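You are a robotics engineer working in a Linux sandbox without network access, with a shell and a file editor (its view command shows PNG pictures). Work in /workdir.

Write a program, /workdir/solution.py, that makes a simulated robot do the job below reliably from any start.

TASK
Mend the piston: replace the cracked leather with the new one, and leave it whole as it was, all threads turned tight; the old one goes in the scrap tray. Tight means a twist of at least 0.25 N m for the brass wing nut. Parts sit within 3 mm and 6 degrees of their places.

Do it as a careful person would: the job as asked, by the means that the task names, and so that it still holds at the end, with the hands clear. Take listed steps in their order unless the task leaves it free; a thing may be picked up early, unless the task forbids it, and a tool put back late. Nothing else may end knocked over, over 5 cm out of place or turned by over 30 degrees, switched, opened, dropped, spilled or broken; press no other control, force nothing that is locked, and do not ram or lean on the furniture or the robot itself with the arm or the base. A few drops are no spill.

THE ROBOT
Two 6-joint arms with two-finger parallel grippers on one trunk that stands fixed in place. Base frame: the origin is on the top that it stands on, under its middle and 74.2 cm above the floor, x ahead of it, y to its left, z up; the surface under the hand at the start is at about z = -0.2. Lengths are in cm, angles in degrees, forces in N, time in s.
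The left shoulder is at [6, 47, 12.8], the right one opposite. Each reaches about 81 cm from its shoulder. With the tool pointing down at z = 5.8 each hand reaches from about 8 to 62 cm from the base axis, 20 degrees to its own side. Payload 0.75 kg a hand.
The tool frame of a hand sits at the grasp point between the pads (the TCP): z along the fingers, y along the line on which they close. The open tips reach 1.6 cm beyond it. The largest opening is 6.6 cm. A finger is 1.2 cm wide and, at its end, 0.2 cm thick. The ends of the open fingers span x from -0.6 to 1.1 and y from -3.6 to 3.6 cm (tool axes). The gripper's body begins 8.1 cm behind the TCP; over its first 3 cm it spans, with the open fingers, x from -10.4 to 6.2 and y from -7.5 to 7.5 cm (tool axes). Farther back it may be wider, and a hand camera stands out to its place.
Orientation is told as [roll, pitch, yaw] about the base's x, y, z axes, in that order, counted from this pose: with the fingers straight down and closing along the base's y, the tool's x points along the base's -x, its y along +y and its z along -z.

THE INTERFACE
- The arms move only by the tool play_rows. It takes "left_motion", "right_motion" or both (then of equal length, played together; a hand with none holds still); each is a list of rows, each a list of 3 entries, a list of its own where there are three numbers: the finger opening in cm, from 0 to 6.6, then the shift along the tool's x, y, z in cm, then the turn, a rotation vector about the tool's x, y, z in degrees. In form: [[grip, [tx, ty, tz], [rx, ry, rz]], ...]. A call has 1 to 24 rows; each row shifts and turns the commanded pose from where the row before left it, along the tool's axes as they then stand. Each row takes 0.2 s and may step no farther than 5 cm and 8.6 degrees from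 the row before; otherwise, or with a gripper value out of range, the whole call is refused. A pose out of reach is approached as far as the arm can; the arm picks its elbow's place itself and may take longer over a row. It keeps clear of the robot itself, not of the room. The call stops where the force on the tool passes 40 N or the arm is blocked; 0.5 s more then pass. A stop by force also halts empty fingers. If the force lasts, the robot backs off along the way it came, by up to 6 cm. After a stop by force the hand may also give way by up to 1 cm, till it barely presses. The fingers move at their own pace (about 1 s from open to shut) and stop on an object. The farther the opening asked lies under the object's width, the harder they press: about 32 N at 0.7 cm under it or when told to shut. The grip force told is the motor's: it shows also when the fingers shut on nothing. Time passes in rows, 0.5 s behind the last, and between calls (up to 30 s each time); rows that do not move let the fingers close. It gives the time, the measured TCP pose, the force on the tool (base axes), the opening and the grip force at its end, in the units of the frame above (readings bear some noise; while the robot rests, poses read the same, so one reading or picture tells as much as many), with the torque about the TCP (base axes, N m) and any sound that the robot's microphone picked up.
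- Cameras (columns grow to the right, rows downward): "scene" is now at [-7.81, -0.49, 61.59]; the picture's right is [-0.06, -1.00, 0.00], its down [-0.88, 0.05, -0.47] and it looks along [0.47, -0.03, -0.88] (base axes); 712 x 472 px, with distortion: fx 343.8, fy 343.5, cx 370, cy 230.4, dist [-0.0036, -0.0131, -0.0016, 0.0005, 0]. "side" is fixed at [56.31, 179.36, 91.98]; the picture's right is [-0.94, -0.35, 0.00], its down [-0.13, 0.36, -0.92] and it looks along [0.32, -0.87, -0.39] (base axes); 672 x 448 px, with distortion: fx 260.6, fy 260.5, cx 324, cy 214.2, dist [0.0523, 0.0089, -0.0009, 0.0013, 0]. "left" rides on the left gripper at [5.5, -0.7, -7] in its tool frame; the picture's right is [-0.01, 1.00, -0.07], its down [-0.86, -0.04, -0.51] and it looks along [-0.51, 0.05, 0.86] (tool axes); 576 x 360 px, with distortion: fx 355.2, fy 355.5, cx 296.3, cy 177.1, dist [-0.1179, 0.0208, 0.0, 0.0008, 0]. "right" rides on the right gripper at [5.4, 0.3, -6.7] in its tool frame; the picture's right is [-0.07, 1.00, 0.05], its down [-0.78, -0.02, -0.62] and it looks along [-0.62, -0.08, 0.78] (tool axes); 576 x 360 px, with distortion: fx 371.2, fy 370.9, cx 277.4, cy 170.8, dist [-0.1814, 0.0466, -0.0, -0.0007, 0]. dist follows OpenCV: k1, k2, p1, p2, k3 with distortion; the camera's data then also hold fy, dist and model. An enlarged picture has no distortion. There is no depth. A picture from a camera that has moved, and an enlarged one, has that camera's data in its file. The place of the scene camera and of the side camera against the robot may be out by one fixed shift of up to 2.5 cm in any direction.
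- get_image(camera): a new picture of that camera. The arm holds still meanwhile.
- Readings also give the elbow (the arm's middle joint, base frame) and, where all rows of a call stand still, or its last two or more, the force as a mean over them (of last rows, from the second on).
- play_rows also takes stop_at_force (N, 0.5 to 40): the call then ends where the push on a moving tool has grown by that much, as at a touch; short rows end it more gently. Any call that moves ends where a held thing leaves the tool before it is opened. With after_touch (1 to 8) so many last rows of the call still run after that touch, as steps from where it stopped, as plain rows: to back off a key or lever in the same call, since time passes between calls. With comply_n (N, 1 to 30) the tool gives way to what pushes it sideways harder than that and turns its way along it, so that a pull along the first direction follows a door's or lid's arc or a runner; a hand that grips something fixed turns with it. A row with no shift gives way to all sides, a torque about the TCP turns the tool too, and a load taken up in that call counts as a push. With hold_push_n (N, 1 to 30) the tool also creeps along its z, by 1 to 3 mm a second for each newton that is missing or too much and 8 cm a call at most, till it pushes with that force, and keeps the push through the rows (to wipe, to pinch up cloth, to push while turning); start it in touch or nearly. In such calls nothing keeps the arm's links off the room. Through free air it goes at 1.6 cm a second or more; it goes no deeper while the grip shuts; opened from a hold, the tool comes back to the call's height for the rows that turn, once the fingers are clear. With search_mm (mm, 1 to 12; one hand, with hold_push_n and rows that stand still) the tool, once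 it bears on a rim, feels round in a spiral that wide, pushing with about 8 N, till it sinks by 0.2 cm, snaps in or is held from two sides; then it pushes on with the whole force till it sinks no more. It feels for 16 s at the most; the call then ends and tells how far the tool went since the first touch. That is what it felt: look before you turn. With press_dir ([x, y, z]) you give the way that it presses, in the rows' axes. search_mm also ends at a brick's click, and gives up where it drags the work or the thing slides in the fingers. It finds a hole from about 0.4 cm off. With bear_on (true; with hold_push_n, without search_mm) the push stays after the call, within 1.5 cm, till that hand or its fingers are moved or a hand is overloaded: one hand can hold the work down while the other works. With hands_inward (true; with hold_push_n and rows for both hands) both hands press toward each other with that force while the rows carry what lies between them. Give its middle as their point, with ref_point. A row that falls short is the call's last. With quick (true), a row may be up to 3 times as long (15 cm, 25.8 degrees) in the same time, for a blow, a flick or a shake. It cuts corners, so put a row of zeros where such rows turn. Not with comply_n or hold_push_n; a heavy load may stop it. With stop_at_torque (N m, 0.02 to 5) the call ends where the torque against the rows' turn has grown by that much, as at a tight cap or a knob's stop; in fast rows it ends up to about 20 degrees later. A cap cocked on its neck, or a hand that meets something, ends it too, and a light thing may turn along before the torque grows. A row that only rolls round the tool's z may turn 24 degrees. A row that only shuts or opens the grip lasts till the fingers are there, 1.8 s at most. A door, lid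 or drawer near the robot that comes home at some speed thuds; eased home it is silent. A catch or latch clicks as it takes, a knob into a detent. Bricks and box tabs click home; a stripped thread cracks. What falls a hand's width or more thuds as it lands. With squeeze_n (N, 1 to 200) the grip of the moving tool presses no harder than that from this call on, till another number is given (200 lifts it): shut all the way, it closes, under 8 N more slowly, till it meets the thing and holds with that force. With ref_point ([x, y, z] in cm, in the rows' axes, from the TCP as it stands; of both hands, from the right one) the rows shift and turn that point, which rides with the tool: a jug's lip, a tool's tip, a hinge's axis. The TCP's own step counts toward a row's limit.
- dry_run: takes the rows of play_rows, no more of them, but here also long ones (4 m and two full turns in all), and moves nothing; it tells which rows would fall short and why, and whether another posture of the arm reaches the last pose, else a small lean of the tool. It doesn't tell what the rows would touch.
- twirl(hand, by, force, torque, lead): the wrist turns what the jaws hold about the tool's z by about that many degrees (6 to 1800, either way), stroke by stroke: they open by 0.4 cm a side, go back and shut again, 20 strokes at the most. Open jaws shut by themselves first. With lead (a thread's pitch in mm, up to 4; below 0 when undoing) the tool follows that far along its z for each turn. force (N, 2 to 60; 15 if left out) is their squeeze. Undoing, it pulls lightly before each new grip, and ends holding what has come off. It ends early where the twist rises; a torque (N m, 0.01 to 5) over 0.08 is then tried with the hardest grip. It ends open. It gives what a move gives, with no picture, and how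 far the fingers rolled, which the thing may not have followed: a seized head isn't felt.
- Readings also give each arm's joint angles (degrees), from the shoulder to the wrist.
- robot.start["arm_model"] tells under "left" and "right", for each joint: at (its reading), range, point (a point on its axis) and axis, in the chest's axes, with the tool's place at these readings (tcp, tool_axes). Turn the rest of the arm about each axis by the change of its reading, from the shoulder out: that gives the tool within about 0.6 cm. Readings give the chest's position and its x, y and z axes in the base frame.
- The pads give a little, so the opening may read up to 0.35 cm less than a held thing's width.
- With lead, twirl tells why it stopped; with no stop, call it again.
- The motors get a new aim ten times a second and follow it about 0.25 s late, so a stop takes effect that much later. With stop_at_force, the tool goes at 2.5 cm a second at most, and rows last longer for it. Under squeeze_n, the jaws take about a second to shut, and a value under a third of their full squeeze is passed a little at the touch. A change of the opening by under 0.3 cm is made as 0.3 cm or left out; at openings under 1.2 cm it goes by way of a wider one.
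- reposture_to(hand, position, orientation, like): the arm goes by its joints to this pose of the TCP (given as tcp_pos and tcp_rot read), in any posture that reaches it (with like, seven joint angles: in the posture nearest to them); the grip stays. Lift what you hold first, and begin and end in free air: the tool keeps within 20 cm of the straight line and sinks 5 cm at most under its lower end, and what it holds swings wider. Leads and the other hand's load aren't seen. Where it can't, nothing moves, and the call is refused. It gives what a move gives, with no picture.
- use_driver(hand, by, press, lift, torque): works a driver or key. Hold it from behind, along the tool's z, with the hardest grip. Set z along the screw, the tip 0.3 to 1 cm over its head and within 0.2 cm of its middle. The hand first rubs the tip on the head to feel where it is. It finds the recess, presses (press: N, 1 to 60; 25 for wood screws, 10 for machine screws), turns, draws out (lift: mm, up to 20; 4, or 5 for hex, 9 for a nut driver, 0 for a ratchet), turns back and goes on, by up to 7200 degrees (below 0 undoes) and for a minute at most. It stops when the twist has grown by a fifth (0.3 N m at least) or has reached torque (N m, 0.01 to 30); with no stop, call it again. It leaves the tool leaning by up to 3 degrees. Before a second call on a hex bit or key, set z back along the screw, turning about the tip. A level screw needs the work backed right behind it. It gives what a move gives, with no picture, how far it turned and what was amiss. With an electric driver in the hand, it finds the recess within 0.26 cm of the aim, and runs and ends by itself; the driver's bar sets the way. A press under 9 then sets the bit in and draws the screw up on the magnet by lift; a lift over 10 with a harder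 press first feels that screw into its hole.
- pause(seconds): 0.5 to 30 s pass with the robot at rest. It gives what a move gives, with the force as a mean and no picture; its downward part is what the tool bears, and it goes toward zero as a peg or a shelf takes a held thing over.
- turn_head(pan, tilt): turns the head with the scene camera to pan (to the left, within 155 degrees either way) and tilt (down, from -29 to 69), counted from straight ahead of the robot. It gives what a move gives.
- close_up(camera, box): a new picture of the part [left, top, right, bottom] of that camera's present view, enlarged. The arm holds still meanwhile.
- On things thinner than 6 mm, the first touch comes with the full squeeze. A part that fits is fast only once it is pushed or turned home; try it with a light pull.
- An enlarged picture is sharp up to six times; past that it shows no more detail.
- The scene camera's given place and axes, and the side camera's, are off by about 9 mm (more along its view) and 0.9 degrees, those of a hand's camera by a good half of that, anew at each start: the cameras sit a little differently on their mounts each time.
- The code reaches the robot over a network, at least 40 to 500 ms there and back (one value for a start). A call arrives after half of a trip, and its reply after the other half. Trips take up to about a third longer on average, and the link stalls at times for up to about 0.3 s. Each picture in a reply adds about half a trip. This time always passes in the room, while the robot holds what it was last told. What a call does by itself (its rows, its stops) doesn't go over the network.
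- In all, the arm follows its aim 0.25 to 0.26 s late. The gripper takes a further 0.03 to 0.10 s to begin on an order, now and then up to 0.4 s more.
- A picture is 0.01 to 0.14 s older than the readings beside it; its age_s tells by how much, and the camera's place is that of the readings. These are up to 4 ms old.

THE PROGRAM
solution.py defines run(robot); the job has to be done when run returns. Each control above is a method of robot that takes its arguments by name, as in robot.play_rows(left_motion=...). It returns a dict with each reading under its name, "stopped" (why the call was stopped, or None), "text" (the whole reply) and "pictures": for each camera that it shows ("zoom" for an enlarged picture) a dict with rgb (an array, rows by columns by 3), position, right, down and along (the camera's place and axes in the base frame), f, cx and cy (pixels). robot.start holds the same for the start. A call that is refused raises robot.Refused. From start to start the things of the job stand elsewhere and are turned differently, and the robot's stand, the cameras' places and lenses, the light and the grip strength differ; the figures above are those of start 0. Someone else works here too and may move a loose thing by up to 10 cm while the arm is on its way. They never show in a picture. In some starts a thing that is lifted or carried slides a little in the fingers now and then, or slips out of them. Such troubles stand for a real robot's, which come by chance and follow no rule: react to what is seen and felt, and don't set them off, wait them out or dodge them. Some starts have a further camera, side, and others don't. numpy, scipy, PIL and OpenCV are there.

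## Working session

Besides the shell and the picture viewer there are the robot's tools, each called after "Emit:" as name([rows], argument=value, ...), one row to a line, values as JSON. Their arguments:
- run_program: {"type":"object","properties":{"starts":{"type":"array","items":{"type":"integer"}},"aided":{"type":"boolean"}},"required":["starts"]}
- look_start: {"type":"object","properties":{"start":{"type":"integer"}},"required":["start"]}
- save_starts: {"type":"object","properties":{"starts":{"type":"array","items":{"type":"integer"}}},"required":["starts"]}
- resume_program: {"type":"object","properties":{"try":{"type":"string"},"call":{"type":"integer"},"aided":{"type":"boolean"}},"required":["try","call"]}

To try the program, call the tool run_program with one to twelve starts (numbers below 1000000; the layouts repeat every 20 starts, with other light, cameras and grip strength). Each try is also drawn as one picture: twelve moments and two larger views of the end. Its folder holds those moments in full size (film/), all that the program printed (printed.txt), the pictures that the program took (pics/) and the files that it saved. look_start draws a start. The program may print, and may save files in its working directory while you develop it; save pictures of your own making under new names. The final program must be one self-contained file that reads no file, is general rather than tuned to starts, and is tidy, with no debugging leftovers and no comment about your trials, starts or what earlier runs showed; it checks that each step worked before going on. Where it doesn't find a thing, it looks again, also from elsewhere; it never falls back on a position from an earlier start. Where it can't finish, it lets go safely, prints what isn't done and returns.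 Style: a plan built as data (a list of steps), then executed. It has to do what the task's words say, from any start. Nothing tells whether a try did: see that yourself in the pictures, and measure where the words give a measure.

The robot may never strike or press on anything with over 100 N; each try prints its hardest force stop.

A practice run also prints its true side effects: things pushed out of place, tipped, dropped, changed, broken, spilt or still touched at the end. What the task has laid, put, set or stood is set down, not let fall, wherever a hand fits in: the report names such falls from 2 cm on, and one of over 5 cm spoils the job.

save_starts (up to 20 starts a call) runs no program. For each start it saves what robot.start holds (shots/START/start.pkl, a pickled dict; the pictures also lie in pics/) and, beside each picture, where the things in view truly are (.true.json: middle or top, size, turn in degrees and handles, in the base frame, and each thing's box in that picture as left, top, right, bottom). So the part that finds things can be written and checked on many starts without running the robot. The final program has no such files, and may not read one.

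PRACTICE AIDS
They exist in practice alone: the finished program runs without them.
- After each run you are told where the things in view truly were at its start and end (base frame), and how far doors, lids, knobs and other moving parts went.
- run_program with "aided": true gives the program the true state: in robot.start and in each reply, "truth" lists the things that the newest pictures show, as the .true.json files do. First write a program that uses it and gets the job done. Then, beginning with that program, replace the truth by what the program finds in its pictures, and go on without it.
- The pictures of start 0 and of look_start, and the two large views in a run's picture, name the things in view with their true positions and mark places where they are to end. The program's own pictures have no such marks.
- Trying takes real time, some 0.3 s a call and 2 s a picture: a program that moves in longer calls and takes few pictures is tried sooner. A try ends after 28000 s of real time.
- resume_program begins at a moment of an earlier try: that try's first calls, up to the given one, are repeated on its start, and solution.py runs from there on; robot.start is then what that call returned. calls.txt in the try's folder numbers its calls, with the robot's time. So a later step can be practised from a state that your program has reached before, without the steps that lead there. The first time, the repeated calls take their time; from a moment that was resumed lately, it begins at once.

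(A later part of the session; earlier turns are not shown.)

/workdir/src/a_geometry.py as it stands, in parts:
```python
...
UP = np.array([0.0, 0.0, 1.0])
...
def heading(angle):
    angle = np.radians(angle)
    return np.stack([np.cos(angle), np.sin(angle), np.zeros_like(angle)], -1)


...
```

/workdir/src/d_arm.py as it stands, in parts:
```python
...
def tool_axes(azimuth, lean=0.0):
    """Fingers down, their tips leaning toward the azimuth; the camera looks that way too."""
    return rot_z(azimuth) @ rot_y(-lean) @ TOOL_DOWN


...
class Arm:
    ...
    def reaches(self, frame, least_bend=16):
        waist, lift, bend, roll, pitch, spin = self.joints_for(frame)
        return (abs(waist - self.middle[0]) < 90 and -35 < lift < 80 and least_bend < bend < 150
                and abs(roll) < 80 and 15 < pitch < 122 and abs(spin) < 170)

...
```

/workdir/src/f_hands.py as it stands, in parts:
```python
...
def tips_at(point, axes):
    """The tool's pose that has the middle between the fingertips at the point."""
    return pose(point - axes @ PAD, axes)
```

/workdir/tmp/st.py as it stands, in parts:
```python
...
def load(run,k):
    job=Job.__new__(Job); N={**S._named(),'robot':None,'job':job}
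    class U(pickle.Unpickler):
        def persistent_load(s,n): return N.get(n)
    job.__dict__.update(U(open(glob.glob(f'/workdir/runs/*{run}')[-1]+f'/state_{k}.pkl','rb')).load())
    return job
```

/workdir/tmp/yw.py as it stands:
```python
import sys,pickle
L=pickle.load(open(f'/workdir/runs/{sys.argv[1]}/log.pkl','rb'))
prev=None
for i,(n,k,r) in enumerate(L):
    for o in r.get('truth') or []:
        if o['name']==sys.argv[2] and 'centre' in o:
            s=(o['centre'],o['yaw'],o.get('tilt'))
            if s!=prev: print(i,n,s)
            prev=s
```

```bash
cd /workdir && cat src/g_eyes.py src/h_nut.py
```

```text
# ---------------------------------------------------------------- eyes

SEEN = 0.3    # the support from which a picture confirms a thing where it is expected
FOUND = 0.42  # the support that it takes anywhere else
SURE = 0.6    # the support at which a search ends at once
CELL = 0.25
TABLE_MAP = lattice(np.arange(-5, 75, CELL), np.arange(-50, 50, CELL), [0]).reshape(320, 400, 3)
GREEN, YELLOW = (-0.7, 1, -0.3), (0.5, 0.5, -1)


class Eyes:
    """Finds and measures things with the head's camera and those of the hands."""

    def __init__(self, robot, bench, hands):
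        self.robot, self.bench, self.hands = robot, bench, hands
        self.correction = np.eye(4)  # of the place that the head's camera is said to have
        self.wide = None
        self.rods = {}  # the piston's pose as each arm saw it last from close by

    # The head's camera.

    def overview(self):
        self.wide = View(self.robot.get_image(camera="scene")["pictures"]["scene"], self.correction)
        self.find_leaflet(self.wide)
        self.wide.cover([self.bench.standing["leaflet"]])
        return self.wide

    def look_round(self):
        """Overviews with the head turned one way after another."""
        for pan, tilt in ((0, 62), (30, 55), (-30, 55), (0, 40)):
            self.robot.turn_head(pan=pan, tilt=tilt)
            yield self.overview()

    def zoom(self, point, reach):
        """An enlarged picture of what lies within reach of the point."""
        size = np.array([self.wide.width, self.wide.height])
        local = apply(inverse(self.correction @ self.wide.told), point)
        half = size * min(reach * self.wide.focal[1] / local[2] / size[1], 0.5)
        middle = np.clip(self.wide.project(local), half, size - half)
        box = np.r_[middle - half, middle + half].round().tolist()
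        return View(self.robot.close_up(camera="scene", box=box)["pictures"]["zoom"], self.correction)

    def patches(self, view, colour, across):
        """The three patches of that width that stand out most from the table by that colour."""
        points = TABLE_MAP + self.bench.table * UP
        pixels = view.pixels(points + UP)
        tint = view.sample(view.tone, pixels) @ colour
        excess = np.clip(tint - np.median(tint[view.shows(pixels)]), 0, 0.5) * view.shows(pixels)
        score = ndimage.gaussian_filter(excess, across / 3 / CELL)
        for _ in range(3):
            point = points[np.unravel_index(score.argmax(), score.shape)]
            score[norm(points - point, axis=2) < across] = 0
            yield point

    def find_leaflet(self, view):
        """The leaflet's foot is the longest straight step from table to white."""
        steps = []
        for turn in range(-50, 51, 2):
            points = TABLE_MAP @ rot_z(turn).T + self.bench.table * UP
            blue = view.sample(view.tone, view.pixels(points))[..., 2]
            step = np.clip(ndimage.minimum_filter1d(blue, 3, 0)[4:] - blue[:-4], 0, 0.35)
            step = ndimage.uniform_filter1d(step, int(45 / CELL), 1, mode="constant")
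            middle = points[2:][np.unravel_index(step.argmax(), step.shape)]
            steps.append((step.max(), pose(middle, rot_z(turn))))
        trace("leaflet", max(steps, key=first)[0], max(steps, key=first)[1][:3, 3], bearing(max(steps, key=first)[1][:3, 0]))  #dev
        self.bench.standing["leaflet"] = LEAFLET, max(steps, key=first)[1]

    def see_tray(self, view):
        """Notes the tray's place and size; tells whether the picture shows it."""
        for point in self.patches(view, YELLOW, 10):
            guesses = [twisted(pose(point), [0, 0, 0, 0, 0, turn, long, wide, 0])
                       for turn, long, wide in product(range(0, 180, 6), (-0.06, 0.06), (-0.06, 0.06))]
            support, place = locate(view, [(tray_walls(*TRAY_SIZE), np.eye(4))], guesses,
                                    [0.5, 0.5, 0.05, 0.1, 0.1, 4, 0.06, 0.06, 0.06], 14)
            trace("tray", support, place[:3, 3], bearing(place[:3, 0]), TRAY_SIZE * norm(place[:3, :3], axis=0))  #dev
            if support > SEEN:
                size = TRAY_SIZE * norm(place[:3, :3], axis=0)
                self.bench.standing["tray"] = tray_walls(*size), rigid(place)
                return True
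        return False

    def find_tray(self):
        self.hands.park()
        if self.see_tray(self.overview()):
            return
        for _ in self.look_round():
            self.align_head()
            if self.see_tray(self.overview()):
                return
        raise Trouble("the scrap tray is not in sight")

    def find_piston(self):
        bench = self.bench
        for overview in self.look_round():
            for point in self.patches(overview, GREEN, 8):
                view = self.zoom(point + 7 * UP, 12)
                guesses = [scaled(pose(point, rot_z(turn)), size)
                           for turn, size in product(range(0, 180, 8), (0.9, 0.97, 1.04, 1.11))]
                support, foot = locate(view, moved(inverse(bench.level(0)), bench.piston_shape()), guesses,
                                       [1, 1, 2, 1, 1, 4], 90)
                trace("piston", support, foot[:3, 3], bearing(foot[:3, 0]), norm(foot[:3, 0]))  #dev
                if support > SEEN:
                    eye = view.frame[:3, 3]
                    farther = eye[2] / (eye[2] - foot[2, 3])
                    bench.size = farther * norm(foot[:3, 0])
                    foot = pose(eye + farther * (foot[:3, 3] - eye), rot_z(bearing(foot[:3, 0])))
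                    bench.piston = foot @ inverse(bench.level(0))
                    return
        raise Trouble("the piston is not in sight")

    def align_head(self):
        """Corrects the place of the head's camera by the piston, which the hands have measured."""
        bench = self.bench
        view = self.zoom((bench.piston @ bench.level(7))[:3, 3], 10)
        guesses = [shifted(bench.piston, rise * UP) for rise in (-2, 0, 2)]
        support, seen = locate(view, bench.piston_shape(), guesses, [1, 1, 1.5, 0.7, 0.7, 0.7], 110)
        trace("head", support, twist_between(bench.piston, seen))  #dev
        if support < SEEN:
            raise Trouble("the head's camera does not show the piston")
        self.correction = bench.piston @ inverse(seen) @ self.correction

    # The hands' cameras.

    def calibrate(self):
        """Looks at the piston with both hands; solves for its place and size and the joints' offsets."""
        bench, hands, sights = self.bench, self.hands, []
        guess, foot = bench.piston, bench.foot
        spread = np.r_[np.tile([1.3, 1, 1, 3, 3, 2.5], 2), 1.5, 1.5, 1.5, 1, 0.05]

        def unpack(values):
            values = values * spread
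            return (dict(zip(hands.arms, values[:12].reshape(2, 6))),
                    twisted(guess, [*values[12:15], 0, 0, values[15]]), 1 + values[16])

        def misfit(values):
            offsets, piston, size = unpack(values)
            found = [arm.tool_at(joints, offsets[arm]) @ arm.camera @ pose(size * seen[:3, 3], seen[:3, :3])
                     for arm, joints, seen in sights]
            misses = [twist_between(piston, each) * [20, 20, 12, 4, 4, 3] for each in found]
            return np.concatenate([values, *misses])

        values = np.zeros(len(spread))
        for arm in reversed(hands.nearest_first(foot)):
            hands.use(arm)
            count = 0
            for viewpoint in ((10, 25, 0, 0), (10, 13, 20, 35), (5, 20, 0, -35),
                              (14, 22, 10, 20), (12, 18, 10, -20), (8, 28, 0, 30)):
                view = hands.look_at(foot, *viewpoint) if count < 3 else None
                if view is None:
                    continue
                guesses = [bench.piston] if count else [
                    twisted(bench.piston, [0, 0, rise, *tilt, 0])
                    for rise in (-2, 0, 2) for tilt in ((0, 0), (4, 0), (-4, 0), (0, 4), (0, -4))]
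                support, found = locate(view, bench.piston_shape(), guesses, [1, 1, 1, 4, 4, 4],
                                        40 if count else 90)
                if support > 0.45:
                    count += 1
                    seen = inverse(view.frame) @ found
                    sights.append((arm, arm.joints, pose(seen[:3, 3] / bench.size, seen[:3, :3])))
                    values = least_squares(misfit, values, loss="soft_l1", f_scale=3).x
                    offsets, bench.piston, bench.size = unpack(values)
                    for each in hands.arms:
                        each.offsets = offsets[each]
                trace("calib", support, values * spread, bench.size, "res", abs(misfit(values)[16:]).max())  #dev
            if count < 2:
                raise Trouble(f"the {arm.name} hand's camera does not show the piston")
        bench.nut = bench.level(NUT.seat)

    def see_rod(self, view):
        """The piston's pose as this arm, in its present posture, sees it."""
        bench, hands = self.bench, self.hands
        screens = moved(bench.piston @ bench.nut, bench.shape(NUT)) if NUT in bench.stack else []
        if hands.held:
            screens = moved(hands.arm.tool @ hands.hold, bench.shape(hands.held))
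        shape, to_camera = bench.piston_shape(without=NUT), inverse(view.frame)
        _, counts = view.support(moved(to_camera @ bench.piston, shape), moved(to_camera, screens))
        if counts.sum() > 110:
            spread = [0.08, 0.08, 0.08, 0.15, 0.15, 0.3]
            support, rod = locate(view, shape, [bench.piston], spread, 12, screens)
            trace("  rod", support, counts.sum(), twist_between(bench.piston, rod))  #dev
            if support < SEEN:
                raise Trouble("the piston is not in sight")
            self.rods[hands.arm] = rod
        return self.rods.get(hands.arm, bench.piston)

    def see_seated(self, view, rod, part):
        """The support for the part being on its seat, and its turn against the piston."""
        bench = self.bench
        seat, screens = rod @ bench.level(part.seat), moved(rod, bench.piston_shape(without=part))
        guesses = [seat @ pose(axes=rot_z(turn)) for turn in part.turns]
        support, place = locate(view, bench.shape(part), guesses, [0.1, 0.1, 0.15, 1.5, 1.5, 5], 0, screens)
        trace("  on rod", part.name, support, twist_between(seat, place), (truth_of(part.name) or {}).get("yaw"))  #dev
        off = twist_between(seat, place)
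        return support * (norm(off[:3] / [0.3, 0.3, 0.5]) < 1), off[5]

    def see_nut(self, view, rod):
        """The support for the nut being anywhere on its thread; notes how it stands there."""
        bench = self.bench
        anywhere = [shifted(bench.level(NUT.seat), gap * UP) @ pose(axes=rot_z(turn))
                    for gap, turn in product((0, 0.3, 0.6, 0.9, 1.2), range(0, 180, 8))]
        for guesses in ([bench.nut], anywhere):
            support, place = locate(view, bench.shape(NUT), [rod @ guess for guess in guesses],
                                    [0.02, 0.02, 0.2, 0.3, 0.3, 10], 0)
            trace("  nut", support, (inverse(rod @ bench.level(NUT.seat)) @ place)[2, 3], bearing((inverse(rod) @ place)[:3, 0]), [(truth_of(NUT.name) or {}).get(k) for k in ("foot_top_z", "yaw", "tilt")])  #dev
            if support > FOUND:
                bench.nut = on_axis(inverse(rod) @ place)
                return support
        return 0.0

    def see_hold(self, view):
        """Measures how the held part sits in the fingers. It may have slid, and rubber is squashed."""
        hands, part = self.hands, self.hands.held
        hands.check_grip()
        squash = 0.06 if part is VALVE else 0.001
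        pads = hands.arm.tool @ pose(PAD)
        hold = twisted(shifted(hands.hold, -PAD), [0, 0, 0, 0, 0, 0, 0, -squash, 0])
        spread, fits = [0.15, 0.15, 0.1, 2, 2, 4, 0.001, squash, 0.001], []
        for slides, tilts in (((0, 0.2), [0]), ((-0.3, 0, 0.3, 0.6), range(-30, 31, 6))):
            guesses = [twisted(pads, [0, 0, slide, 0, tilt, 0]) @ hold
                       for slide, tilt in product(slides, tilts)]
            fits.append(locate(view, self.bench.shape(part), guesses, spread, 8 * len(slides)))
            support, place = max(fits, key=first)
            if support > 0.55:
                break
        trace("  hold", support, twist_between(hands.arm.tool @ hands.hold, rigid(place)), norm(place[:3, 1]), "tips in part", apply(inverse(place) @ hands.arm.tool, PAD), "tilt", angle_between(place[:3, 2], UP), (truth_of(part.name) or {}).get("tilt"), len(fits))  #dev
        if support < SEEN:
            raise Trouble(f"the {part.name} is not seen in the fingers")
        hands.hold = inverse(hands.arm.tool) @ rigid(place)

    def see_clinging(self, view, part):
        """Whether the part hangs under the held one, as it sat on the rod."""
        bench, hands = self.bench, self.hands
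        held = hands.arm.tool @ hands.hold
        under = held @ pose((part.seat - hands.held.seat) * bench.size * UP)
        support, _ = locate(view, bench.shape(part), [under], [0.05, 0.05, 0.05, 0.5, 0.5, 0.5], 0,
                            moved(held, bench.shape(hands.held)))
        trace("  clinging", support, (truth_of(part.name) or {}).get("centre"))  #dev
        return support > FOUND

    def see_lying(self, part):
        """Measures a loose part from the hand over it; tells whether it lies as was thought."""
        bench, view = self.bench, self.hands.arm.look()
        thought = bench.lying[part]
        for rise in (0, -0.5, 0.5):
            support, place = self.match(view, part, [bench.ground(thought[:3, 3]) + rise * UP], 80)
            trace("  lying", part.name, support, (place - thought)[:3, 3], place[2, 3] - self.bench.table, "tilt", angle_between(place[:3, 2], UP), (truth_of(part.name) or {}).get("tilt"))  #dev
            if support > FOUND:
                bench.lying[part] = place
                return norm((place - thought)[:2, 3]) < 1 and angle_between(place[:3, 2], thought[:3, 2]) < 8
        raise Trouble(f"the {part.name} is not where it was")

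    # Searching.

    def match(self, view, part, points, reach):
        """How the part lies within reach pixels of one of the points: (support, pose)."""
        for _ in LEATHERS:  # these have one shape, so their shade has to tell them apart
            support, place = self.match_shape(view, part, points, reach)
            if part not in LEATHERS or self.is_dark(view, place) == (part is OLD_LEATHER):
                return support, place
            view.cover([self.bench.hull(part, place)])
        return 0.0, place

    def match_shape(self, view, part, points, reach):
        bench, fits = self.bench, []
        for tilt, spin in [(0, 0)] + (part.other_faces if part in bench.any_face else []):
            resting = bench.resting(part, tilt, spin)
            shape = moved(resting, bench.shape(part))
            turns, rock = (range(0, 360, 15), 4) if tilt % 180 else (part.turns, 0.5)
            guesses = [pose(point, rot_z(turn)) for point, turn in product(points, turns)]
            support, place = locate(view, shape, guesses, [0.5, 0.5, 0.15, rock, rock, 8], reach)
            bodies = moved(inverse(view.frame) @ place, shape)
            evidence = (support - SEEN - 0.08 * (tilt > 0)) * view.support(bodies)[1].sum()
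            edge_count = max(len(visible_edges(bodies)[0]), 1)  # in sight or not
            fits.append((evidence, SEEN + evidence / edge_count, place @ resting))
        if len(fits) > 1: trace("    faces", part.name, [(round(a), round(float(b), 2)) for a, b, c in fits], (truth_of(part.name) or {}).get("tilt"))  #dev
        return max(fits, key=first)[1:]

    @staticmethod
    def is_dark(view, place):
        """Whether the leather at the place is far darker than what lies round it."""
        middle, circle = apply(place, 0.8 * UP), heading(np.arange(0.0, 360, 10))[None]
        inside, around = (np.median(view.sample(view.rgb, view.pixels(middle + circle @ axes.T))[..., 0])
                          for axes in (1.5 * place[:3, :3], 4 * view.frame[:3, :3]))
        trace("    shade", inside, around, inside / max(around, 1))  #dev
        return inside < 0.58 * around

    def search(self, view, part, middle, reach):
        """The best match for the part on the table round the middle: (support, pose)."""
        view.cover(self.bench.obstacles(ignore=part))
        spacing = norm(middle - view.frame[:3, 3]) / 6
        steps = np.arange(-round(reach / spacing), round(reach / spacing) + 1) * spacing
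        points = [self.bench.ground(point) for point in middle + lattice(steps, steps, [0])]
        found = self.match(view, part, points, int(view.focal[0] / 9))  #dev
        trace("  search", part.name, found[0], found[1][:3, 3], (truth_of(part.name) or {}).get("centre"), "tilt", angle_between(found[1][:3, 2], UP)); return found  #dev
        return self.match(view, part, points, int(view.focal[0] / 9))

    def search_by_head(self, part, near):
        yield self.search(self.zoom(near, 14), part, near, 14)
        tiles = lattice((0, 22, 44), (-20, 20), [self.bench.table])
        for middle in sorted(tiles, key=lambda point: norm(point - near)):
            yield self.search(self.zoom(middle, 15), part, middle, 22)

    def search_by_hand(self, part, near):
        bench, hands = self.bench, self.hands
        for middle in (near, bench.foot + [9, 0, 0], bench.tray_floor, bench.table * UP):
            for arm in hands.nearest_first(middle):
                hands.use(arm)
                view = hands.look_at(middle, 13, 20)
                if view is not None:
                    yield self.search(view, part, middle, 18)

    def find(self, part):
        """Looks for a loose part: on the rod, where it was, all over the table, and from the hands."""
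        bench, hands = self.bench, self.hands
        known = bench.lying.pop(part, None)
        near, on_rod, best = bench.foot if known is None else known[:3, 3], 0.0, (0.0, None)
        if known is None and all(part.seat > other.seat for other in bench.stack):
            view, rod = self.zoom(bench.piston[:3, 3], 8), bench.piston
            on_rod = self.see_nut(view, rod) if part is NUT else self.see_seated(view, rod, part)[0]
        for searches in [self.search_by_head] + [self.search_by_hand] * (hands.held is None):
            if max(on_rod, best[0]) < FOUND:
                for found in searches(part, bench.ground(near)):
                    best = max(best, found, key=first)
                    if best[0] > SURE:
                        break
                hands.park()
        if best[0] > FOUND:
            bench.lying[part] = best[1]
        elif on_rod > SEEN:
            bench.stack.append(part)

    def review(self):
        """Looks where the tray and all loose parts are."""
        self.find_tray()
        for part in PARTS:
            if part not in self.bench.stack and part is not self.hands.held:
                self.find(part)


# ---------------------------------------------------------------- the wing nut

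THREAD_PITCH = 0.15
FLAT = 22.5   # the hub has flats that lie at this angle to the wings
TIGHT = 0.43  # N m as read at the wrist: the 0.25 asked for, the joint's friction and a margin


class NutTurner:
    """Turns the wing nut by its hub, half a turn at a stroke. Angles count anticlockwise from above."""

    def __init__(self, robot, bench, hands, eyes):
        self.robot, self.bench, self.hands, self.eyes = robot, bench, hands, eyes
        self.rod = None

    def azimuth(self, way):
        """The hand's azimuth at the start of a stroke that way: on flats of the hub, behind the wings."""
        nut = self.bench.piston @ self.bench.nut
        start = bearing(nut[:3, 3] - self.hands.arm.shoulder) - 60 * way
        return start + wrap(bearing(nut[:3, 0]) + FLAT * way - start, 180)

    def at_hub(self, azimuth):
        axes = swing(UP, self.rod[:3, 2]) @ tool_axes(azimuth)
        return tips_at(apply(self.rod @ self.bench.nut, NUT.grip.height * UP) + 0.2 * axes[:, 0], axes)

    def approach(self, way):
        hands = self.hands
        hands.use(hands.nearest_first(self.bench.piston[:3, 3])[0])
        self.rod = self.bench.piston
        hands.travel(shifted(self.at_hub(self.azimuth(way)), UP))

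    def measure(self):
        view = self.hands.arm.look()
        self.rod = self.eyes.see_rod(view)
        if self.eyes.see_nut(view, self.rod) < FOUND:
            self.bench.stack.remove(NUT)
            raise Trouble("the wing nut is not seen on the rod")

    def grip(self, way):
        arm = self.hands.arm
        self.measure()
        goal = self.at_hub(self.azimuth(way))
        if norm(twist_between(arm.tool, goal) / [0.4, 0.4, 0.4, 3, 3, 3]) > 1:
            arm.follow(arm.sweep(arm.joints, arm.joints_for(goal)))
        arm.settle(goal, across=0.17, upright=0.17)
        self.hands.close_on(NUT, NUT.grip, self.rod @ self.bench.nut)

    def turn(self, angle, step, push=0.0, **options):
        """Turns the gripped nut; tells whether it went all the way."""
        arm, stopped = self.hands.arm, False
        start, spin = inverse(self.rod) @ arm.tool, arm.joints[5]
        path = [arm.joints_for(self.rod @ shifted(screwed(share * angle), -push * UP) @ start)
                for share in eased(abs(angle) / step)]
        try:
            arm.follow(path, free=False, quick=step > 8, **options)
        except Halted:
            stopped = True
        self.bench.nut = self.bench.nut @ screwed(spin - arm.joints[5])
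        self.hands.state("turned", self.rod)  #dev
        return not stopped

    def stroke(self, way, step, **options):
        return self.turn(self.hands.arm.joints[5] + 90 * way, step, **options)

    def swing_back(self, way):
        arm = self.hands.arm
        self.hands.release()
        end = self.azimuth(way)
        angle = arm.joints[5] - arm.joints_for(self.at_hub(end))[5]
        path = [arm.joints_for(self.at_hub(end - (1 - share) * angle)) for share in eased(9)]
        arm.follow(path, quick=True)

    def lift_off(self):
        """Pulls lightly, and lifts the nut clear if it comes; tells whether it did."""
        hands, start = self.hands, self.hands.arm.tool
        if not hands.gripping(0.17) or hands.arm.feel_to(shifted(start, 0.4 * UP), 0.3) > 0.26:
            hands.state("held", self.rod)  #dev
            return False
        hands.state("comes", self.rod)  #dev
        clear = shifted(start, (2.4 - self.bench.nut_gap) * UP)
        return hands.arm.feel_to(clear, 0.3) < 0.5 and hands.gripping()

    def unscrew(self):
        """Ends with the nut in the hand, over the rod."""
        self.approach(1)
        for _ in range(26):
            self.grip(1)
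            if self.bench.nut_gap < 0.2:
                self.stroke(1, 8)
            else:
                self.stroke(1, 20, stop_at_torque=0.25)
            if self.bench.nut_gap > 0.7 and self.lift_off():
                return self.bench.stack.remove(NUT)
            self.swing_back(1)
        raise Trouble("the wing nut does not come off")

    def catch_thread(self, rod):
        """With the held nut resting on the rod's tip: gives it its first half turn under a light push."""
        self.rod = rod
        self.bench.nut = on_axis(inverse(rod) @ self.hands.arm.tool @ self.hands.hold)
        self.bench.stack.append(NUT)
        if self.hands.lean < 4:
            self.stroke(-1, 8, push=0.25, stop_at_torque=0.15)
        self.hands.release()
        self.hands.arm.rise(1)

    def torque_up(self):
        """Turns on in small steps while it reads the torque; tells whether the nut became tight."""
        arm = self.hands.arm
        start, spin, nut = inverse(self.rod) @ arm.tool, arm.joints[5], self.bench.nut
        for angle in np.arange(3.0, 46, 2.5):
            arm.follow([arm.joints_for(self.rod @ screwed(-angle) @ start)], free=False)
            at_once = arm.torque
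            arm.note(self.robot.pause(seconds=0.5))
            self.bench.nut = nut @ screwed(spin - arm.joints[5])
            trace("tight", angle, arm.joints[5], at_once, arm.torque, arm.width, (truth_of(NUT.name) or {}).get("yaw"))  #dev
            if (at_once + arm.torque) / 2 >= TIGHT:
                return True
            if angle > 18 and arm.torque < 0.15:
                break
        return False

    def screw_down(self):
        self.approach(-1)
        for count in range(26):
            self.grip(-1)
            gap = self.bench.nut_gap
            if 0.25 < gap < 0.7:
                ran = self.stroke(-1, 20, stop_at_torque=0.2)
            else:
                ran = self.stroke(-1, 8, push=0.1 * (gap > 0.5), stop_at_torque=0.12)
            if not ran and gap < 0.3 and self.torque_up():
                self.hands.release()
                return self.measure()
            if gap > 0.6 and (count > 10 or not ran and self.hands.arm.torque > 0.2):
                self.hands.release()
                self.unscrew()
                break
            self.swing_back(-1)
        raise Trouble("the wing nut does not run down its thread")


def screwed(angle):
    return pose(THREAD_PITCH * angle / 360 * UP, rot_z(angle))
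```

```bash
cd /workdir && cat build.py tmp/st.py tmp/cover2.py dev/x_after.py dev/x_flip.py tmp/resume.py tmp/ed.py tmp/sum.sh; cat dev/hooks.py; ls tmp dev; diff -r tmp/src_v6 src | head -20
```

```text
import sys,glob,re
# usage: build.py final | dev [extra files...]
s=''.join(open(f).read() for f in sorted(glob.glob('/workdir/src/*.py')))
if sys.argv[1]=='final':
    s=''.join(l for l in s.splitlines(True) if not l.rstrip().endswith('#dev')).rstrip()+'\n'
else:
    s+=''.join(open(f).read() for f in sys.argv[2:])+open('/workdir/dev/hooks.py').read()
compile(s,'solution.py','exec')
open('/workdir/solution.py','w').write(s);print(len(s.splitlines()),'lines')
import sys,pickle,io,glob,importlib.util
sys.path.insert(0,'/workdir')
import solution as S
from solution import *
S.trace=lambda *a:None
def load(run,k):
    job=Job.__new__(Job); N={**S._named(),'robot':None,'job':job}
    class U(pickle.Unpickler):
        def persistent_load(s,n): return N.get(n)
    job.__dict__.update(U(open(glob.glob(f'/workdir/runs/*{run}')[-1]+f'/state_{k}.pkl','rb')).load())
    return job
from st import *
import collections
S.Hands.use=lambda s,a:None
for run in sys.argv[1:]:
  for part,k in ((NUT,15),(NEW_LEATHER,10)):
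    job=load(run,k); bench,hands=job.bench,job.hands
    print(run,part.name,bench.foot.round(0))
    for x in range(52,-9,-4):
        s=''
        for y in range(36,-37,-3):
            p=np.array([x,y,bench.table])
            if clearance(p[None]+.3*UP,bench.obstacles(part))<(1.2 if part is NUT else 2.5): s+='#'; continue
            low,high=bench.over_place(part,p); flats=np.random.uniform(0,180)+np.array([-FLAT, FLAT, 180 - FLAT, 180 + FLAT])
            try: hands.choose_grasp(part,(low,high),bench.over_rod(part),azimuths=flats if part is NUT else None); s+='.'
            except NoRoom:
                m=p+part.widest.height*UP
                s+='s' if any(hands.best_azimuth(a,l,part,m,m+4*UP)[0]<50 for l in (0,15,30,42) for a in hands.arms) else 'X'
        print('%3d'%x,s)

_att = Job.attempt; _once = []
def _att2(self, step):
    if not _once:
        _once.append(1)
        for a in self.hands.arms: a.note(self.robot.pause(seconds=0.5)); a.reset_aim(); a.grip(OPEN)
        for self.hands.arm in self.hands.arms: self.hands.park()
        self.bench.any_face.add(step.parts[0])
        self.eyes.review()
    return _att(self, step)
Job.attempt = _att2

def _x(self, part):
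    bench,hands=self.bench,self.hands
    for a in hands.arms: a.note(self.robot.pause(seconds=0.5)); a.reset_aim()
    bench.any_face=set(PARTS)-{OLD_LEATHER}
    for p,xy in _WHERE.items():
        bench.lying[[q for q in PARTS if q.name==p][0]]=pose([xy[0],xy[1],bench.table])
    self.eyes.review()
    self.scrap(OLD_LEATHER)
PLAN[8]=Step("x",_x,(VALVE,))
_WHERE={}
_WHERE={'new leather': [3.3, 22.1], 'brass follower': [18.1, 24.7], 'red rubber valve': [25.6, 8.5], 'steel valve guard': [32.4, 14.9], 'white spacer': [21.1, 18.0], 'brass wing nut': [27.3, 17.2]}
# resume.py RUN STEP : writes dev/resume.py
import sys,glob,base64
run=glob.glob(f'/workdir/runs/*{sys.argv[1]}')[-1]
open('/workdir/dev/resume.py','w').write(f"_RESUME=({sys.argv[2]},{base64.b64encode(open(f'{run}/state_{sys.argv[2]}.pkl','rb').read())!r})\n")
print([l for l in open(run+'/out.txt') if f'STEP {sys.argv[2]} ' in l])
def sub(f,*pairs):
    import glob
    f=glob.glob('/workdir/src/'+f+'*')[0] if '/' not in f else f
    s=open(f).read()
    for a,b in pairs:
        assert s.count(a)==1,(f,a,s.count(a))
        s=s.replace(a,b)
    open(f,'w').write(s)
def between(f,a,b,new):
    import glob
    f=glob.glob('/workdir/src/'+f+'*')[0] if '/' not in f else f
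    s=open(f).read();i=s.index(a);j=s.index(b,i) if b else len(s)
    open(f,'w').write(s[:i]+new+s[j:])
#!/bin/bash
# sum.sh RUNPREFIX : one block per start
for d in $(ls -dv /workdir/runs/$1_start*); do echo "== $(basename $d) $(tail -1 $d/out.txt | cut -d' ' -f3-) settles>7: $(grep -cE 'settle (8|9|10|11) ' $d/out.txt) enters: $(grep -c 'enter 0.6' $d/out.txt) tight: $(grep ' tight ' $d/out.txt | tail -1 | cut -d' ' -f3,5,6)"
grep -E 'TROUBLE|off path|REFUSED|Error|NOTE|blocked|passed' $d/out.txt | sed 's/; the commanded.*//' | cut -c1-140 | head -${2:-10}; done

# ======================= dev hooks
import pickle, sys, time, traceback, os
np.set_printoptions(precision=2, suppress=True, linewidth=220)
_OUT = None; _LOG = []; _N = [0]; _DIR = '.'
def trace(*a):
    print(f"[{len(_LOG)-1}]", *[round(float(x), 3) if isinstance(x, (float, np.floating)) else x for x in a], file=_OUT or sys.stdout, flush=True)
def snap(view, bodies, screens=(), label=''):
    k = 2
    im = cv2.resize(view.rgb, None, fx=k, fy=k, interpolation=cv2.INTER_CUBIC)
    im = cv2.LUT(im, (255 * (np.arange(256) / 255.) ** 0.7).astype(np.uint8))
    if bodies:
        _, o, px, n = view.outline(bodies, screens)
        for p, i in zip(px, o): cv2.circle(im, tuple(np.round(((p + .5) * k - .5) * 16).astype(int)), 14, [(255, 0, 255), (0, 255, 255), (0, 0, 255)][i % 3], -1, cv2.LINE_AA, 4)
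    _N[0] += 1
    cv2.putText(im, f"{len(_LOG)-1} {label if isinstance(label, str) else round(float(label), 2)}", (8, 36), 0, 1.3, (255, 255, 0), 3)
    cv2.imwrite(f"{_DIR}/s{len(_LOG)-1:04d}_{_N[0]:03d}.jpg", im[..., ::-1], [1, 85])
class Recorder:
    def __init__(s, robot):
        s.r = robot; s.start = robot.start; s.Refused = robot.Refused; _LOG.append(('start', {}, robot.start))
    def __getattr__(s, n):
        def call(**k):
            try: r = getattr(s.r, n)(**k)
            except s.Refused as e:
                _LOG.append((n, k, {'refused': str(e)})); trace('REFUSED', n, e); raise
            _LOG.append((n, k, r))
            if r.get('stopped'): trace('STOPPED', n, r['stopped'])
            odd = {q: r[q] for q in r if not q.startswith(('left_', 'right_', 'chest', 'head', 'taken', 'left joints', 'right joints', 'stopped')) and 'times;' not in q and q not in ('stopped', 'text', 'clock', 'pictures', 'truth')}
            if odd: trace('NOTE', n, odd)
            return r
        return call
def truth_of(name):
    for n, k, r in _LOG[::-1]:
        for o in r.get('truth') or []:
            if o['name'] == name and 'centre' in o: return o
def last(key):
    for n, k, r in _LOG[::-1]:
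        if key in r: return r[key]
import io, base64
_K = [0]
def _named():
    return {n: o for n, o in globals().items() if isinstance(o, Part) or n in ('Section', 'HEAD_POST', 'ARM_BASE', 'Arm', 'Bench', 'Hands', 'Prism', 'Lathe', 'NutTurner', 'View', 'Job', 'Eyes')}
def step_hook(job, action, parts):
    _K[0] += 1; N = {**_named(), 'robot': job.robot, 'job': job}; back = {id(o): n for n, o in N.items()}
    R = globals().get('_RESUME')
    if R and _K[0] < R[0]: return True
    if R and _K[0] == R[0]:
        class U(pickle.Unpickler):
            def persistent_load(s, n): return N.get(n)
        job.__dict__.update(U(io.BytesIO(base64.b64decode(R[1]))).load())
    class P(pickle.Pickler):
        def persistent_id(s, o): return 'none' if isinstance(o, np.ndarray) and o.size > 1e5 else back.get(id(o))
    trace("STEP", _K[0], getattr(action, '__name__', action), *[p.name for p in parts], last("clock"))
    P(open(f'{_DIR}/state_{_K[0]}.pkl', 'wb')).dump(job.__dict__)
_run = run
def run(robot):
    global _OUT
    _OUT = open(_DIR + '/out.txt', 'w'); t = time.process_time()
    try: _run(Recorder(robot))
    except SystemExit: pass
    except Exception: trace(traceback.format_exc()); print(traceback.format_exc()[-250:])
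    finally:
        trace('END calls', len(_LOG), 'pics', sum(len(r.get('pictures', ())) for n, k, r in _LOG), 'clock', last('clock'), 'cpu', time.process_time() - t)
        if _DIR == '.': pickle.dump(_LOG, open('log.pkl', 'wb'))
dev:
aid.py
base0.py
e1.py
e2.py
e3.py
e4.py
e5.py
e6.py
e7.py
e8.py
hooks.py
resume.py
resume_flip.py
x_after.py
x_cling.py
x_drop.py
x_flip.py
x_tray.py
x_valve.py
x_yaw.py

tmp:
a.jpg
b.jpg
build_v4.py
calib.py
collect.py
cov.txt
cover.py
cover2.py
depth.py
dry.py
e_look.py
e_shift.py
e_shift2.py
e_tidy.py
e_yaw.py
ed.py
fing.pkl
fing.py
g0.py
geo.pkl
geo.py
geo2.py
items.pkl
kin.pkl
kin.py
kin2.py
kin3.py
kin4.py
kin5.py
layouts.pkl
leaf.py
lib.py
lz.py
mont.py
moves.py
nut.py
o.sh
pm.py
probe_head.py
refit.py
replay
replay.py
resume.py
servo.py
servo2.py
shade.pkl
shade.py
show.py
slides.py
slips.py
sol_v4.py
src_v1
src_v2
src_v3
src_v4
src_v5wip
src_v6
st.py
sum.sh
sup.py
t.py
t2.py
t3.py
t4.py
t5.py
t6.py
t7.py
t8.py
tips.py
tr.py
unused.py
valve.sh
yaws.py
yw.py
diff -r tmp/src_v6/a_geometry.py src/a_geometry.py
36a37,40
> def rot_y(angle):
>     return rot([0, angle, 0])
> 
> 
diff -r tmp/src_v6/c_shapes.py src/c_shapes.py
32a33,36
>     def points(self):
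>         return np.vstack([solid.rims[0] for solid in self.solids])
> 
>     @property
128c132,133
<                           lattice((-4, 4), (-4, 4), (-17, -23))])
---
>                           lattice(range(-4, 5, 2), range(-4, 5, 2), range(-25, -14, 2))])
> FOREARM = lattice((-3, 3), (-3, 0, 3), range(10, 32, 2))  # from the elbow on
diff -r tmp/src_v6/d_arm.py src/d_arm.py
11,12c11,13
< def rot_y(angle):
```

```bash
cd /workdir && ls runs | tail -5; grep -vE '   free|settle|travel' runs/051*/out.txt | cut -c1-170 | head -90; cat src/b_vision.py | sed -n 1,201p | grep -n "def \|^class "
```

```text
049_start94
049_start95
049_start96
050_start95
051_start95
[0] STEP 15 fasten brass wing nut 525.5
[7] leaflet 0.333 [47.59 -0.05 -0.71] 18.0
[7] tray 0.485 [ 33.35 -16.92  -0.71] 95.144 [13.38 11.51  2.41]
[8]     shade 26.0 87.0 0.299
[8]   search cracked leather 0.608 [ 33.31 -16.41  -0.27] [33.0, -16.6, 0.8] tilt 0.374
[9]     faces brass wing nut [(-3, 0.28), (-6, 0.26), (33, 0.52)] 124
[9]   search brass wing nut 0.525 [18.87 10.21  0.86] [19.6, 9.9, 0.4] tilt 124.669
[10]     faces brass wing nut [(-1, 0.3), (5, 0.34), (35, 0.53)] 124
[10]   search brass wing nut 0.533 [18.88 10.21  0.84] [19.6, 9.9, 0.4] tilt 124.922
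[11]     faces brass wing nut [(-7, 0.26), (-16, 0.19), (-17, 0.18)] 124
[11]   search brass wing nut 0.258 [-9.72 25.39 -0.7 ] [19.6, 9.9, 0.4] tilt 0.107
[12]     faces brass wing nut [(-14, 0.19), (-36, 0.04), (-33, 0.06)] 124
[12]   search brass wing nut 0.195 [55.04 35.25 -0.7 ] [19.6, 9.9, 0.4] tilt 0.028
[13]     faces brass wing nut [(-1, 0.29), (-11, 0.23), (-11, 0.22)] 124
[13]   search brass wing nut 0.294 [29.87  1.18 -0.72] [19.6, 9.9, 0.4] tilt 0.007
[14]     faces brass wing nut [(-3, 0.28), (-14, 0.21), (0, 0.3)] 124
[14]   search brass wing nut 0.298 [ -8.66 -35.67   0.72] [19.6, 9.9, 0.4] tilt 121.18
[15]     faces brass wing nut [(-22, 0.14), (-35, 0.05), (-5, 0.27)] 124
[15]   search brass wing nut 0.265 [ 28.48 -30.39   0.68] [19.6, 9.9, 0.4] tilt 121.568
[15]   tip left 0 0 -119.64 15.118
[19]     faces brass wing nut [(-21, 0.17), (1, 0.31), (24, 0.48)] 124
[19]   lying brass wing nut 0.48 [-0.06  0.17 -0.12] 1.438 tilt 123.055 124
[21]   gripped brass wing nut 2.481 [-0.06 -0.31  1.98] 31.9
[24]     down 0.05 [18.12 11.2   0.12] w 4.64 F [-0.8, 0.9, 3.7] T 0.04 spin 0 t 592.9
[28]     faces brass wing nut [(-15, 0.2), (-7, 0.25), (44, 0.6)] 124
[28]   search brass wing nut 0.604 [17.46  8.82  0.81] [17.0, 9.6, 0.4] tilt 124.424
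[28]   tip left 0 0 -1.77 0.221
[30]     faces brass wing nut [(-22, 0.16), (3, 0.32), (25, 0.49)] 124
[30]   lying brass wing nut 0.491 [-0.07  0.17  0.01] 1.537 tilt 124.139 124
[32]   gripped brass wing nut 2.481 [-0.07 -0.36  2.02] 32.1
[33] STOPPED play_rows stopped in row 5 (left hand): the held thing left the tool; the commanded pose is now the measured one
[33] TROUBLE stopped in row 5 (left hand): the held thing left the tool; the commanded pose is now the measured one
[38] leaflet 0.333 [47.59 -0.05 -0.71] 18.0
[38] tray 0.514 [ 33.72 -16.96  -0.71] 95.048 [13.42 12.07  2.16]
[39]     shade 24.5 81.5 0.301
[39]   search cracked leather 0.616 [ 33.31 -16.4   -0.26] [33.0, -16.6, 0.8] tilt 0.374
[40]     faces brass wing nut [(-16, 0.2), (-3, 0.28), (45, 0.61)] 124
[40]   search brass wing nut 0.611 [17.29  9.86  0.8 ] [16.7, 10.6, 0.4] tilt 124.555
[40]   tip left 0 0 2.091 0.261
[42]     faces brass wing nut [(-20, 0.17), (5, 0.34), (26, 0.49)] 124
[42]   lying brass wing nut 0.493 [-0.07  0.14  0.03] 1.536 tilt 123.835 124
[44]   gripped brass wing nut 2.481 [ 0.03 -0.33  1.93] 31.7
[45] STOPPED play_rows stopped in row 6 (left hand): the held thing left the tool; the commanded pose is now the measured one
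[45] TROUBLE stopped in row 6 (left hand): the held thing left the tool; the commanded pose is now the measured one
[50] leaflet 0.333 [47.59 -0.05 -0.71] 18.0
[50] tray 0.517 [ 33.77 -16.98  -0.71] 94.764 [13.47 12.14  2.14]
[51]     shade 23.0 80.0 0.287
[51]   search cracked leather 0.62 [ 33.33 -16.41  -0.28] [33.0, -16.6, 0.8] tilt 0.42
[52]     faces brass wing nut [(-15, 0.2), (-6, 0.26), (44, 0.6)] 124
[52]   search brass wing nut 0.6 [16.86 11.02  0.81] [16.3, 11.7, 0.4] tilt 124.431
[52]   tip left 0 0 0.904 0.113
[54]     faces brass wing nut [(-17, 0.19), (0, 0.3), (24, 0.48)] 124
[54]   lying brass wing nut 0.484 [-0.1   0.19  0.07] 1.59 tilt 124.231 124
[56]   gripped brass wing nut 2.481 [-0.   -0.43  2.04] 32.1
[59]     down 0.05 [18.16 11.22  0.05] w 4.64 F [-0.5, 2.2, 2.6] T -0.01 spin 0 t 656.3
[63]     faces brass wing nut [(-16, 0.2), (0, 0.3), (43, 0.59)] 124
[63]   search brass wing nut 0.595 [17.52  8.93  0.8 ] [17.0, 9.7, 0.4] tilt 124.386
[64]     faces brass wing nut [(-15, 0.2), (-14, 0.18), (47, 0.62)] 124
[64]   search brass wing nut 0.624 [17.52  8.93  0.8 ] [17.0, 9.7, 0.4] tilt 124.275
[64]   tip left 0 0 0.359 0.045
[66]     faces brass wing nut [(-21, 0.16), (0, 0.3), (28, 0.51)] 124
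[66]   lying brass wing nut 0.508 [-0.06  0.16  0.01] 1.524 tilt 124.035 124
[68]   gripped brass wing nut 2.481 [ 0.05 -0.37  1.98] 31.8
[71]     down 0.08 [18.16 11.27  0.11] w 4.64 F [0.2, 1.7, 2.7] T 0.05 spin 0 t 682.9
[75]     faces brass wing nut [(-11, 0.23), (1, 0.3), (47, 0.62)] 124
[75]   search brass wing nut 0.623 [17.47  9.01  0.8 ] [16.9, 9.7, 0.4] tilt 124.302
[75]   tip left 0 0 -0.703 0.088
[77]     faces brass wing nut [(-19, 0.18), (7, 0.35), (31, 0.53)] 124
[77]   lying brass wing nut 0.535 [-0.06  0.16  0.02] 1.529 tilt 123.692 124
[79]   gripped brass wing nut 2.481 [-0.03 -0.34  1.97] 32.1
[82]     down 0.12 [18.19 11.25  0.16] w 4.64 F [-0.7, 2.1, 5.7] T -0.04 spin 0 t 705.0
[86]     faces brass wing nut [(-13, 0.22), (-9, 0.24), (40, 0.58)] 124
[86]   search brass wing nut 0.578 [17.53  8.95  0.8 ] [17.0, 9.7, 0.4] tilt 124.204
[87]     faces brass wing nut [(-14, 0.21), (-13, 0.21), (45, 0.61)] 124
[87]   search brass wing nut 0.608 [17.53  8.95  0.81] [17.0, 9.7, 0.4] tilt 124.412
[87]   tip left 0 0 0.001 0.0
[89]     faces brass wing nut [(-19, 0.18), (3, 0.32), (29, 0.52)] 124
[89]   lying brass wing nut 0.516 [-0.09  0.16  0.04] 1.552 tilt 124.089 124
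[91]   gripped brass wing nut 2.481 [-0.01 -0.37  1.96] 31.6
[94]     down 0.13 [18.15 11.22  0.16] w 4.64 F [-0.9, 2.0, 4.8] T 0.02 spin 0 t 732.6
[98]     faces brass wing nut [(-12, 0.22), (0, 0.3), (47, 0.62)] 124
[98]   search brass wing nut 0.623 [17.46  8.94  0.82] [16.9, 9.7, 0.4] tilt 124.236
[98]   tip left 0 0 -0.761 0.095
[100]     faces brass wing nut [(-22, 0.16), (3, 0.32), (24, 0.48)] 124
[100]   lying brass wing nut 0.483 [-0.07  0.17  0.  ] 1.526 tilt 124.015 124
[102]   gripped brass wing nut 2.481 [ 0.04 -0.32  1.92] 31.7
[105]     down 0.07 [18.16 11.26  0.18] w 4.64 F [-0.9, 2.6, 2.7] T 0.02 spin -1 t 754.4
[109]     faces brass wing nut [(-15, 0.2), (-1, 0.29), (46, 0.62)] 124
[109]   search brass wing nut 0.619 [17.49  9.02  0.8 ] [17.0, 9.7, 0.4] tilt 124.439
[109]   tip left 0 0 0.36 0.045
3:class View:
6:    def __init__(self, picture, correction=np.eye(4)):
18:    def project(self, points):
28:    def rays(self, pixels):
37:    def pixels(self, points):
41:    def cover(self, bodies):
51:    def shows(self, pixels, border=3):
56:    def sample(self, image, pixels):
60:    def outline(self, bodies, screens=()):
68:    def edge_strength(self, pixels, normals, reach):
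82:    def support(self, bodies, screens=(), slack=1.0):
93:def placed(bodies, points, owner):
98:def fit_edges(views, arrange, spread, start=None, slacks=(3, 2.5, 2, 1.5, 1.2, 1, 0.8, 0.8)):
133:class EdgeSearch:
137:    def __init__(self, view, blur=3):
151:    def scores(self, pixels, normals, reach):
162:    def best(self, bodies, reach, screens=()):
176:def locate(view, model, guesses, spread, reach, screens=()):
198:def moved(frame, bodies):
```

```bash
cd /workdir && python build.py dev && cd tmp && cat > t9.py <<'E'
from st import *
job=load('049_start95',15); bench,hands=job.bench,job.hands
arm=hands.arms[0]
print(arm.shoulder, bench.foot, bench.table, arm.lengths)
for turn in (0,20,40,60,90,120):
    print('turn',turn, ' '.join('%2d'%d for d in range(15,62,3)))
    for lean in (-60,-50,-42,-30,-15,0,15,30,42,50,62):
        s=''
        for d in range(15,62,3):
            p=arm.shoulder*[1,1,0]+d*heading(-60.)+(bench.table+.3)*UP
            ok=all(arm.reaches(tips_at(p+h*UP,tool_axes(-60+turn,lean)),12) for h in (0,4))
            s+=' %2s'%('#' if ok else '.')
        print('  %4d'%lean,s)
E
python t9.py; python yw.py 051_start95 "brass wing nut" | head -30
```

```text
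2056 lines
[ 6.01 47.   12.8 ] [29.78  5.37 -0.71] -0.7100089158928462 [30.58 30.   19.98]
turn 0 15 18 21 24 27 30 33 36 39 42 45 48 51 54 57 60
   -60   #  #  #  #  #  #  #  .  .  .  .  .  .  .  .  .
   -50   #  #  #  #  #  #  #  #  .  .  .  .  .  .  .  .
   -42   #  #  #  #  #  #  #  #  #  #  .  .  .  .  .  .
   -30   #  #  #  #  #  #  #  #  #  #  #  #  .  .  .  .
   -15   #  #  #  #  #  #  #  #  #  #  #  #  #  .  .  .
     0   #  #  #  #  #  #  #  #  #  #  #  #  #  #  #  .
    15   .  .  #  #  #  #  #  #  #  #  #  #  #  #  #  #
    30   .  .  .  .  .  .  .  .  .  .  #  #  #  #  #  #
    42   .  .  .  .  .  .  .  .  .  .  .  .  .  .  .  .
    50   .  .  .  .  .  .  .  .  .  .  .  .  .  .  .  .
    62   .  .  .  .  .  .  .  .  .  .  .  .  .  .  .  .
turn 20 15 18 21 24 27 30 33 36 39 42 45 48 51 54 57 60
   -60   #  #  #  #  #  #  #  .  .  .  .  .  .  .  .  .
   -50   #  #  #  #  #  #  #  #  #  .  .  .  .  .  .  .
   -42   #  #  #  #  #  #  #  #  #  #  .  .  .  .  .  .
   -30   #  #  #  #  #  #  #  #  #  #  #  #  .  .  .  .
   -15   #  #  #  #  #  #  #  #  #  #  #  #  #  .  .  .
     0   #  #  #  #  #  #  #  #  #  #  #  #  #  #  #  .
    15   .  #  #  #  #  #  #  #  #  #  #  #  #  #  #  #
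    30   .  .  .  #  #  #  #  #  #  #  #  #  #  #  #  #
    42   .  .  .  .  .  .  .  .  .  .  .  .  #  #  #  #
    50   .  .  .  .  .  .  .  .  .  .  .  .  .  .  .  .
    62   .  .  .  .  .  .  .  .  .  .  .  .  .  .  .  .
turn 40 15 18 21 24 27 30 33 36 39 42 45 48 51 54 57 60
   -60   #  #  #  #  #  #  #  #  #  .  .  .  .  .  .  .
   -50   #  #  #  #  #  #  #  #  #  #  .  .  .  .  .  .
   -42   #  #  #  #  #  #  #  #  #  #  #  .  .  .  .  .
   -30   #  #  #  #  #  #  #  #  #  #  #  #  .  .  .  .
   -15   #  #  #  #  #  #  #  #  #  #  #  #  #  #  .  .
     0   #  #  #  #  #  #  #  #  #  #  #  #  #  #  #  .
    15   .  #  #  #  #  #  #  #  #  #  #  #  #  #  #  #
    30   .  .  #  #  #  #  #  #  #  #  #  #  #  #  #  #
    42   .  .  .  #  #  #  #  #  #  #  #  #  #  #  #  #
    50   .  .  .  .  .  .  .  .  .  .  .  .  #  #  #  #
    62   .  .  .  .  .  .  .  .  .  .  .  .  .  .  .  .
turn 60 15 18 21 24 27 30 33 36 39 42 45 48 51 54 57 60
   -60   #  #  #  #  #  #  #  #  #  #  #  .  .  .  .  .
   -50   #  #  #  #  #  #  #  #  #  #  #  #  .  .  .  .
   -42   #  #  #  #  #  #  #  #  #  #  #  #  #  .  .  .
   -30   #  #  #  #  #  #  #  #  #  #  #  #  #  .  .  .
   -15   #  #  #  #  #  #  #  #  #  #  #  #  #  #  .  .
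     0   #  #  #  #  #  #  #  #  #  #  #  #  #  #  #  .
    15   #  #  #  #  #  #  #  #  #  #  #  #  #  #  #  #
    30   .  #  #  #  #  #  #  #  #  #  #  #  #  #  #  #
    42   .  #  #  #  #  #  #  #  #  #  #  #  #  #  #  #
    50   #  #  #  #  #  #  #  #  #  #  #  #  #  #  #  #
    62   .  .  .  #  #  #  #  #  #  #  #  #  #  #  #  #
turn 90 15 18 21 24 27 30 33 36 39 42 45 48 51 54 57 60
   -60   #  #  #  #  #  #  #  #  #  #  #  #  #  #  .  .
   -50   #  #  #  #  #  #  #  #  #  #  #  #  #  #  #  .
   -42   #  #  #  #  #  #  #  #  #  #  #  #  #  #  #  .
   -30   #  #  #  #  #  #  #  #  #  #  #  #  #  #  #  .
   -15   #  #  #  #  #  #  #  #  #  #  #  #  #  #  #  .
     0   #  #  #  #  #  #  #  #  #  #  #  #  #  #  #  .
    15   #  #  #  #  #  #  #  #  #  #  #  #  #  #  #  .
    30   #  #  #  #  #  #  #  #  #  #  #  #  #  #  #  .
    42   #  #  #  #  #  #  #  #  #  #  #  #  #  #  #  .
    50   #  #  #  #  #  #  #  #  #  #  #  #  #  #  #  .
    62   .  #  #  #  #  #  #  #  #  #  #  #  #  #  .  .
turn 120 15 18 21 24 27 30 33 36 39 42 45 48 51 54 57 60
   -60   #  #  #  #  #  #  #  #  #  #  #  #  #  #  #  #
   -50   #  #  #  #  #  #  #  #  #  #  #  #  #  #  #  #
   -42   .  #  #  #  #  #  #  #  #  #  #  #  #  #  #  #
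   -30   .  #  #  #  #  #  #  #  #  #  #  #  #  #  #  #
   -15   .  #  #  #  #  #  #  #  #  #  #  #  #  #  #  #
     0   #  #  #  #  #  #  #  #  #  #  #  #  #  #  #  .
    15   #  #  #  #  #  #  #  #  #  #  #  #  #  #  .  .
    30   #  #  #  #  #  #  #  #  #  #  #  #  #  .  .  .
    42   #  #  #  #  #  #  #  #  #  #  #  #  #  .  .  .
    50   #  #  #  #  #  #  #  #  #  #  #  #  .  .  .  .
    62   .  #  #  #  #  #  #  #  #  #  #  .  .  .  .  .
0 start ([19.6, 9.9, 0.4], 81.0, 124)
21 play_rows ([19.6, 9.8, 0.4], 80.0, 123)
22 play_rows ([19.6, 9.9, 4.4], 80.0, 123)
23 play_rows ([16.9, 9.6, 3.2], -165.0, 124)
24 play_rows ([17.0, 9.6, 0.4], -164.0, 124)
32 play_rows ([17.0, 9.6, 0.4], -165.0, 123)
33 play_rows ([16.7, 10.6, 0.4], -161.0, 124)
44 play_rows ([16.7, 10.5, 0.4], -160.0, 124)
45 play_rows ([16.3, 11.7, 0.4], -162.0, 124)
57 play_rows ([16.3, 11.8, 4.3], -162.0, 123)
58 play_rows ([17.0, 9.8, 3.3], -162.0, 124)
59 play_rows ([17.0, 9.7, 0.4], -162.0, 124)
68 play_rows ([16.9, 9.6, 0.4], -163.0, 124)
69 play_rows ([16.9, 9.7, 4.5], -162.0, 124)
70 play_rows ([17.0, 9.7, 3.3], -163.0, 124)
71 play_rows ([17.0, 9.7, 0.4], -163.0, 124)
72 play_rows ([16.9, 9.7, 0.4], -163.0, 124)
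79 play_rows ([17.0, 9.7, 0.4], -164.0, 124)
80 play_rows ([17.1, 9.8, 4.3], -163.0, 124)
81 play_rows ([17.0, 9.8, 3.3], -163.0, 124)
82 play_rows ([17.0, 9.7, 0.4], -163.0, 123)
83 play_rows ([17.0, 9.7, 0.4], -163.0, 124)
92 play_rows ([17.0, 9.8, 4.4], -163.0, 124)
93 play_rows ([16.9, 9.8, 3.1], -163.0, 124)
94 play_rows ([16.9, 9.7, 0.4], -163.0, 124)
103 play_rows ([16.9, 9.7, 4.4], -163.0, 124)
104 play_rows ([17.0, 9.7, 3.3], -162.0, 123)
105 play_rows ([17.0, 9.7, 0.4], -162.0, 124)
113 play_rows ([17.0, 9.8, 0.4], -163.0, 123)
114 play_rows ([17.0, 9.8, 4.4], -162.0, 123)
```

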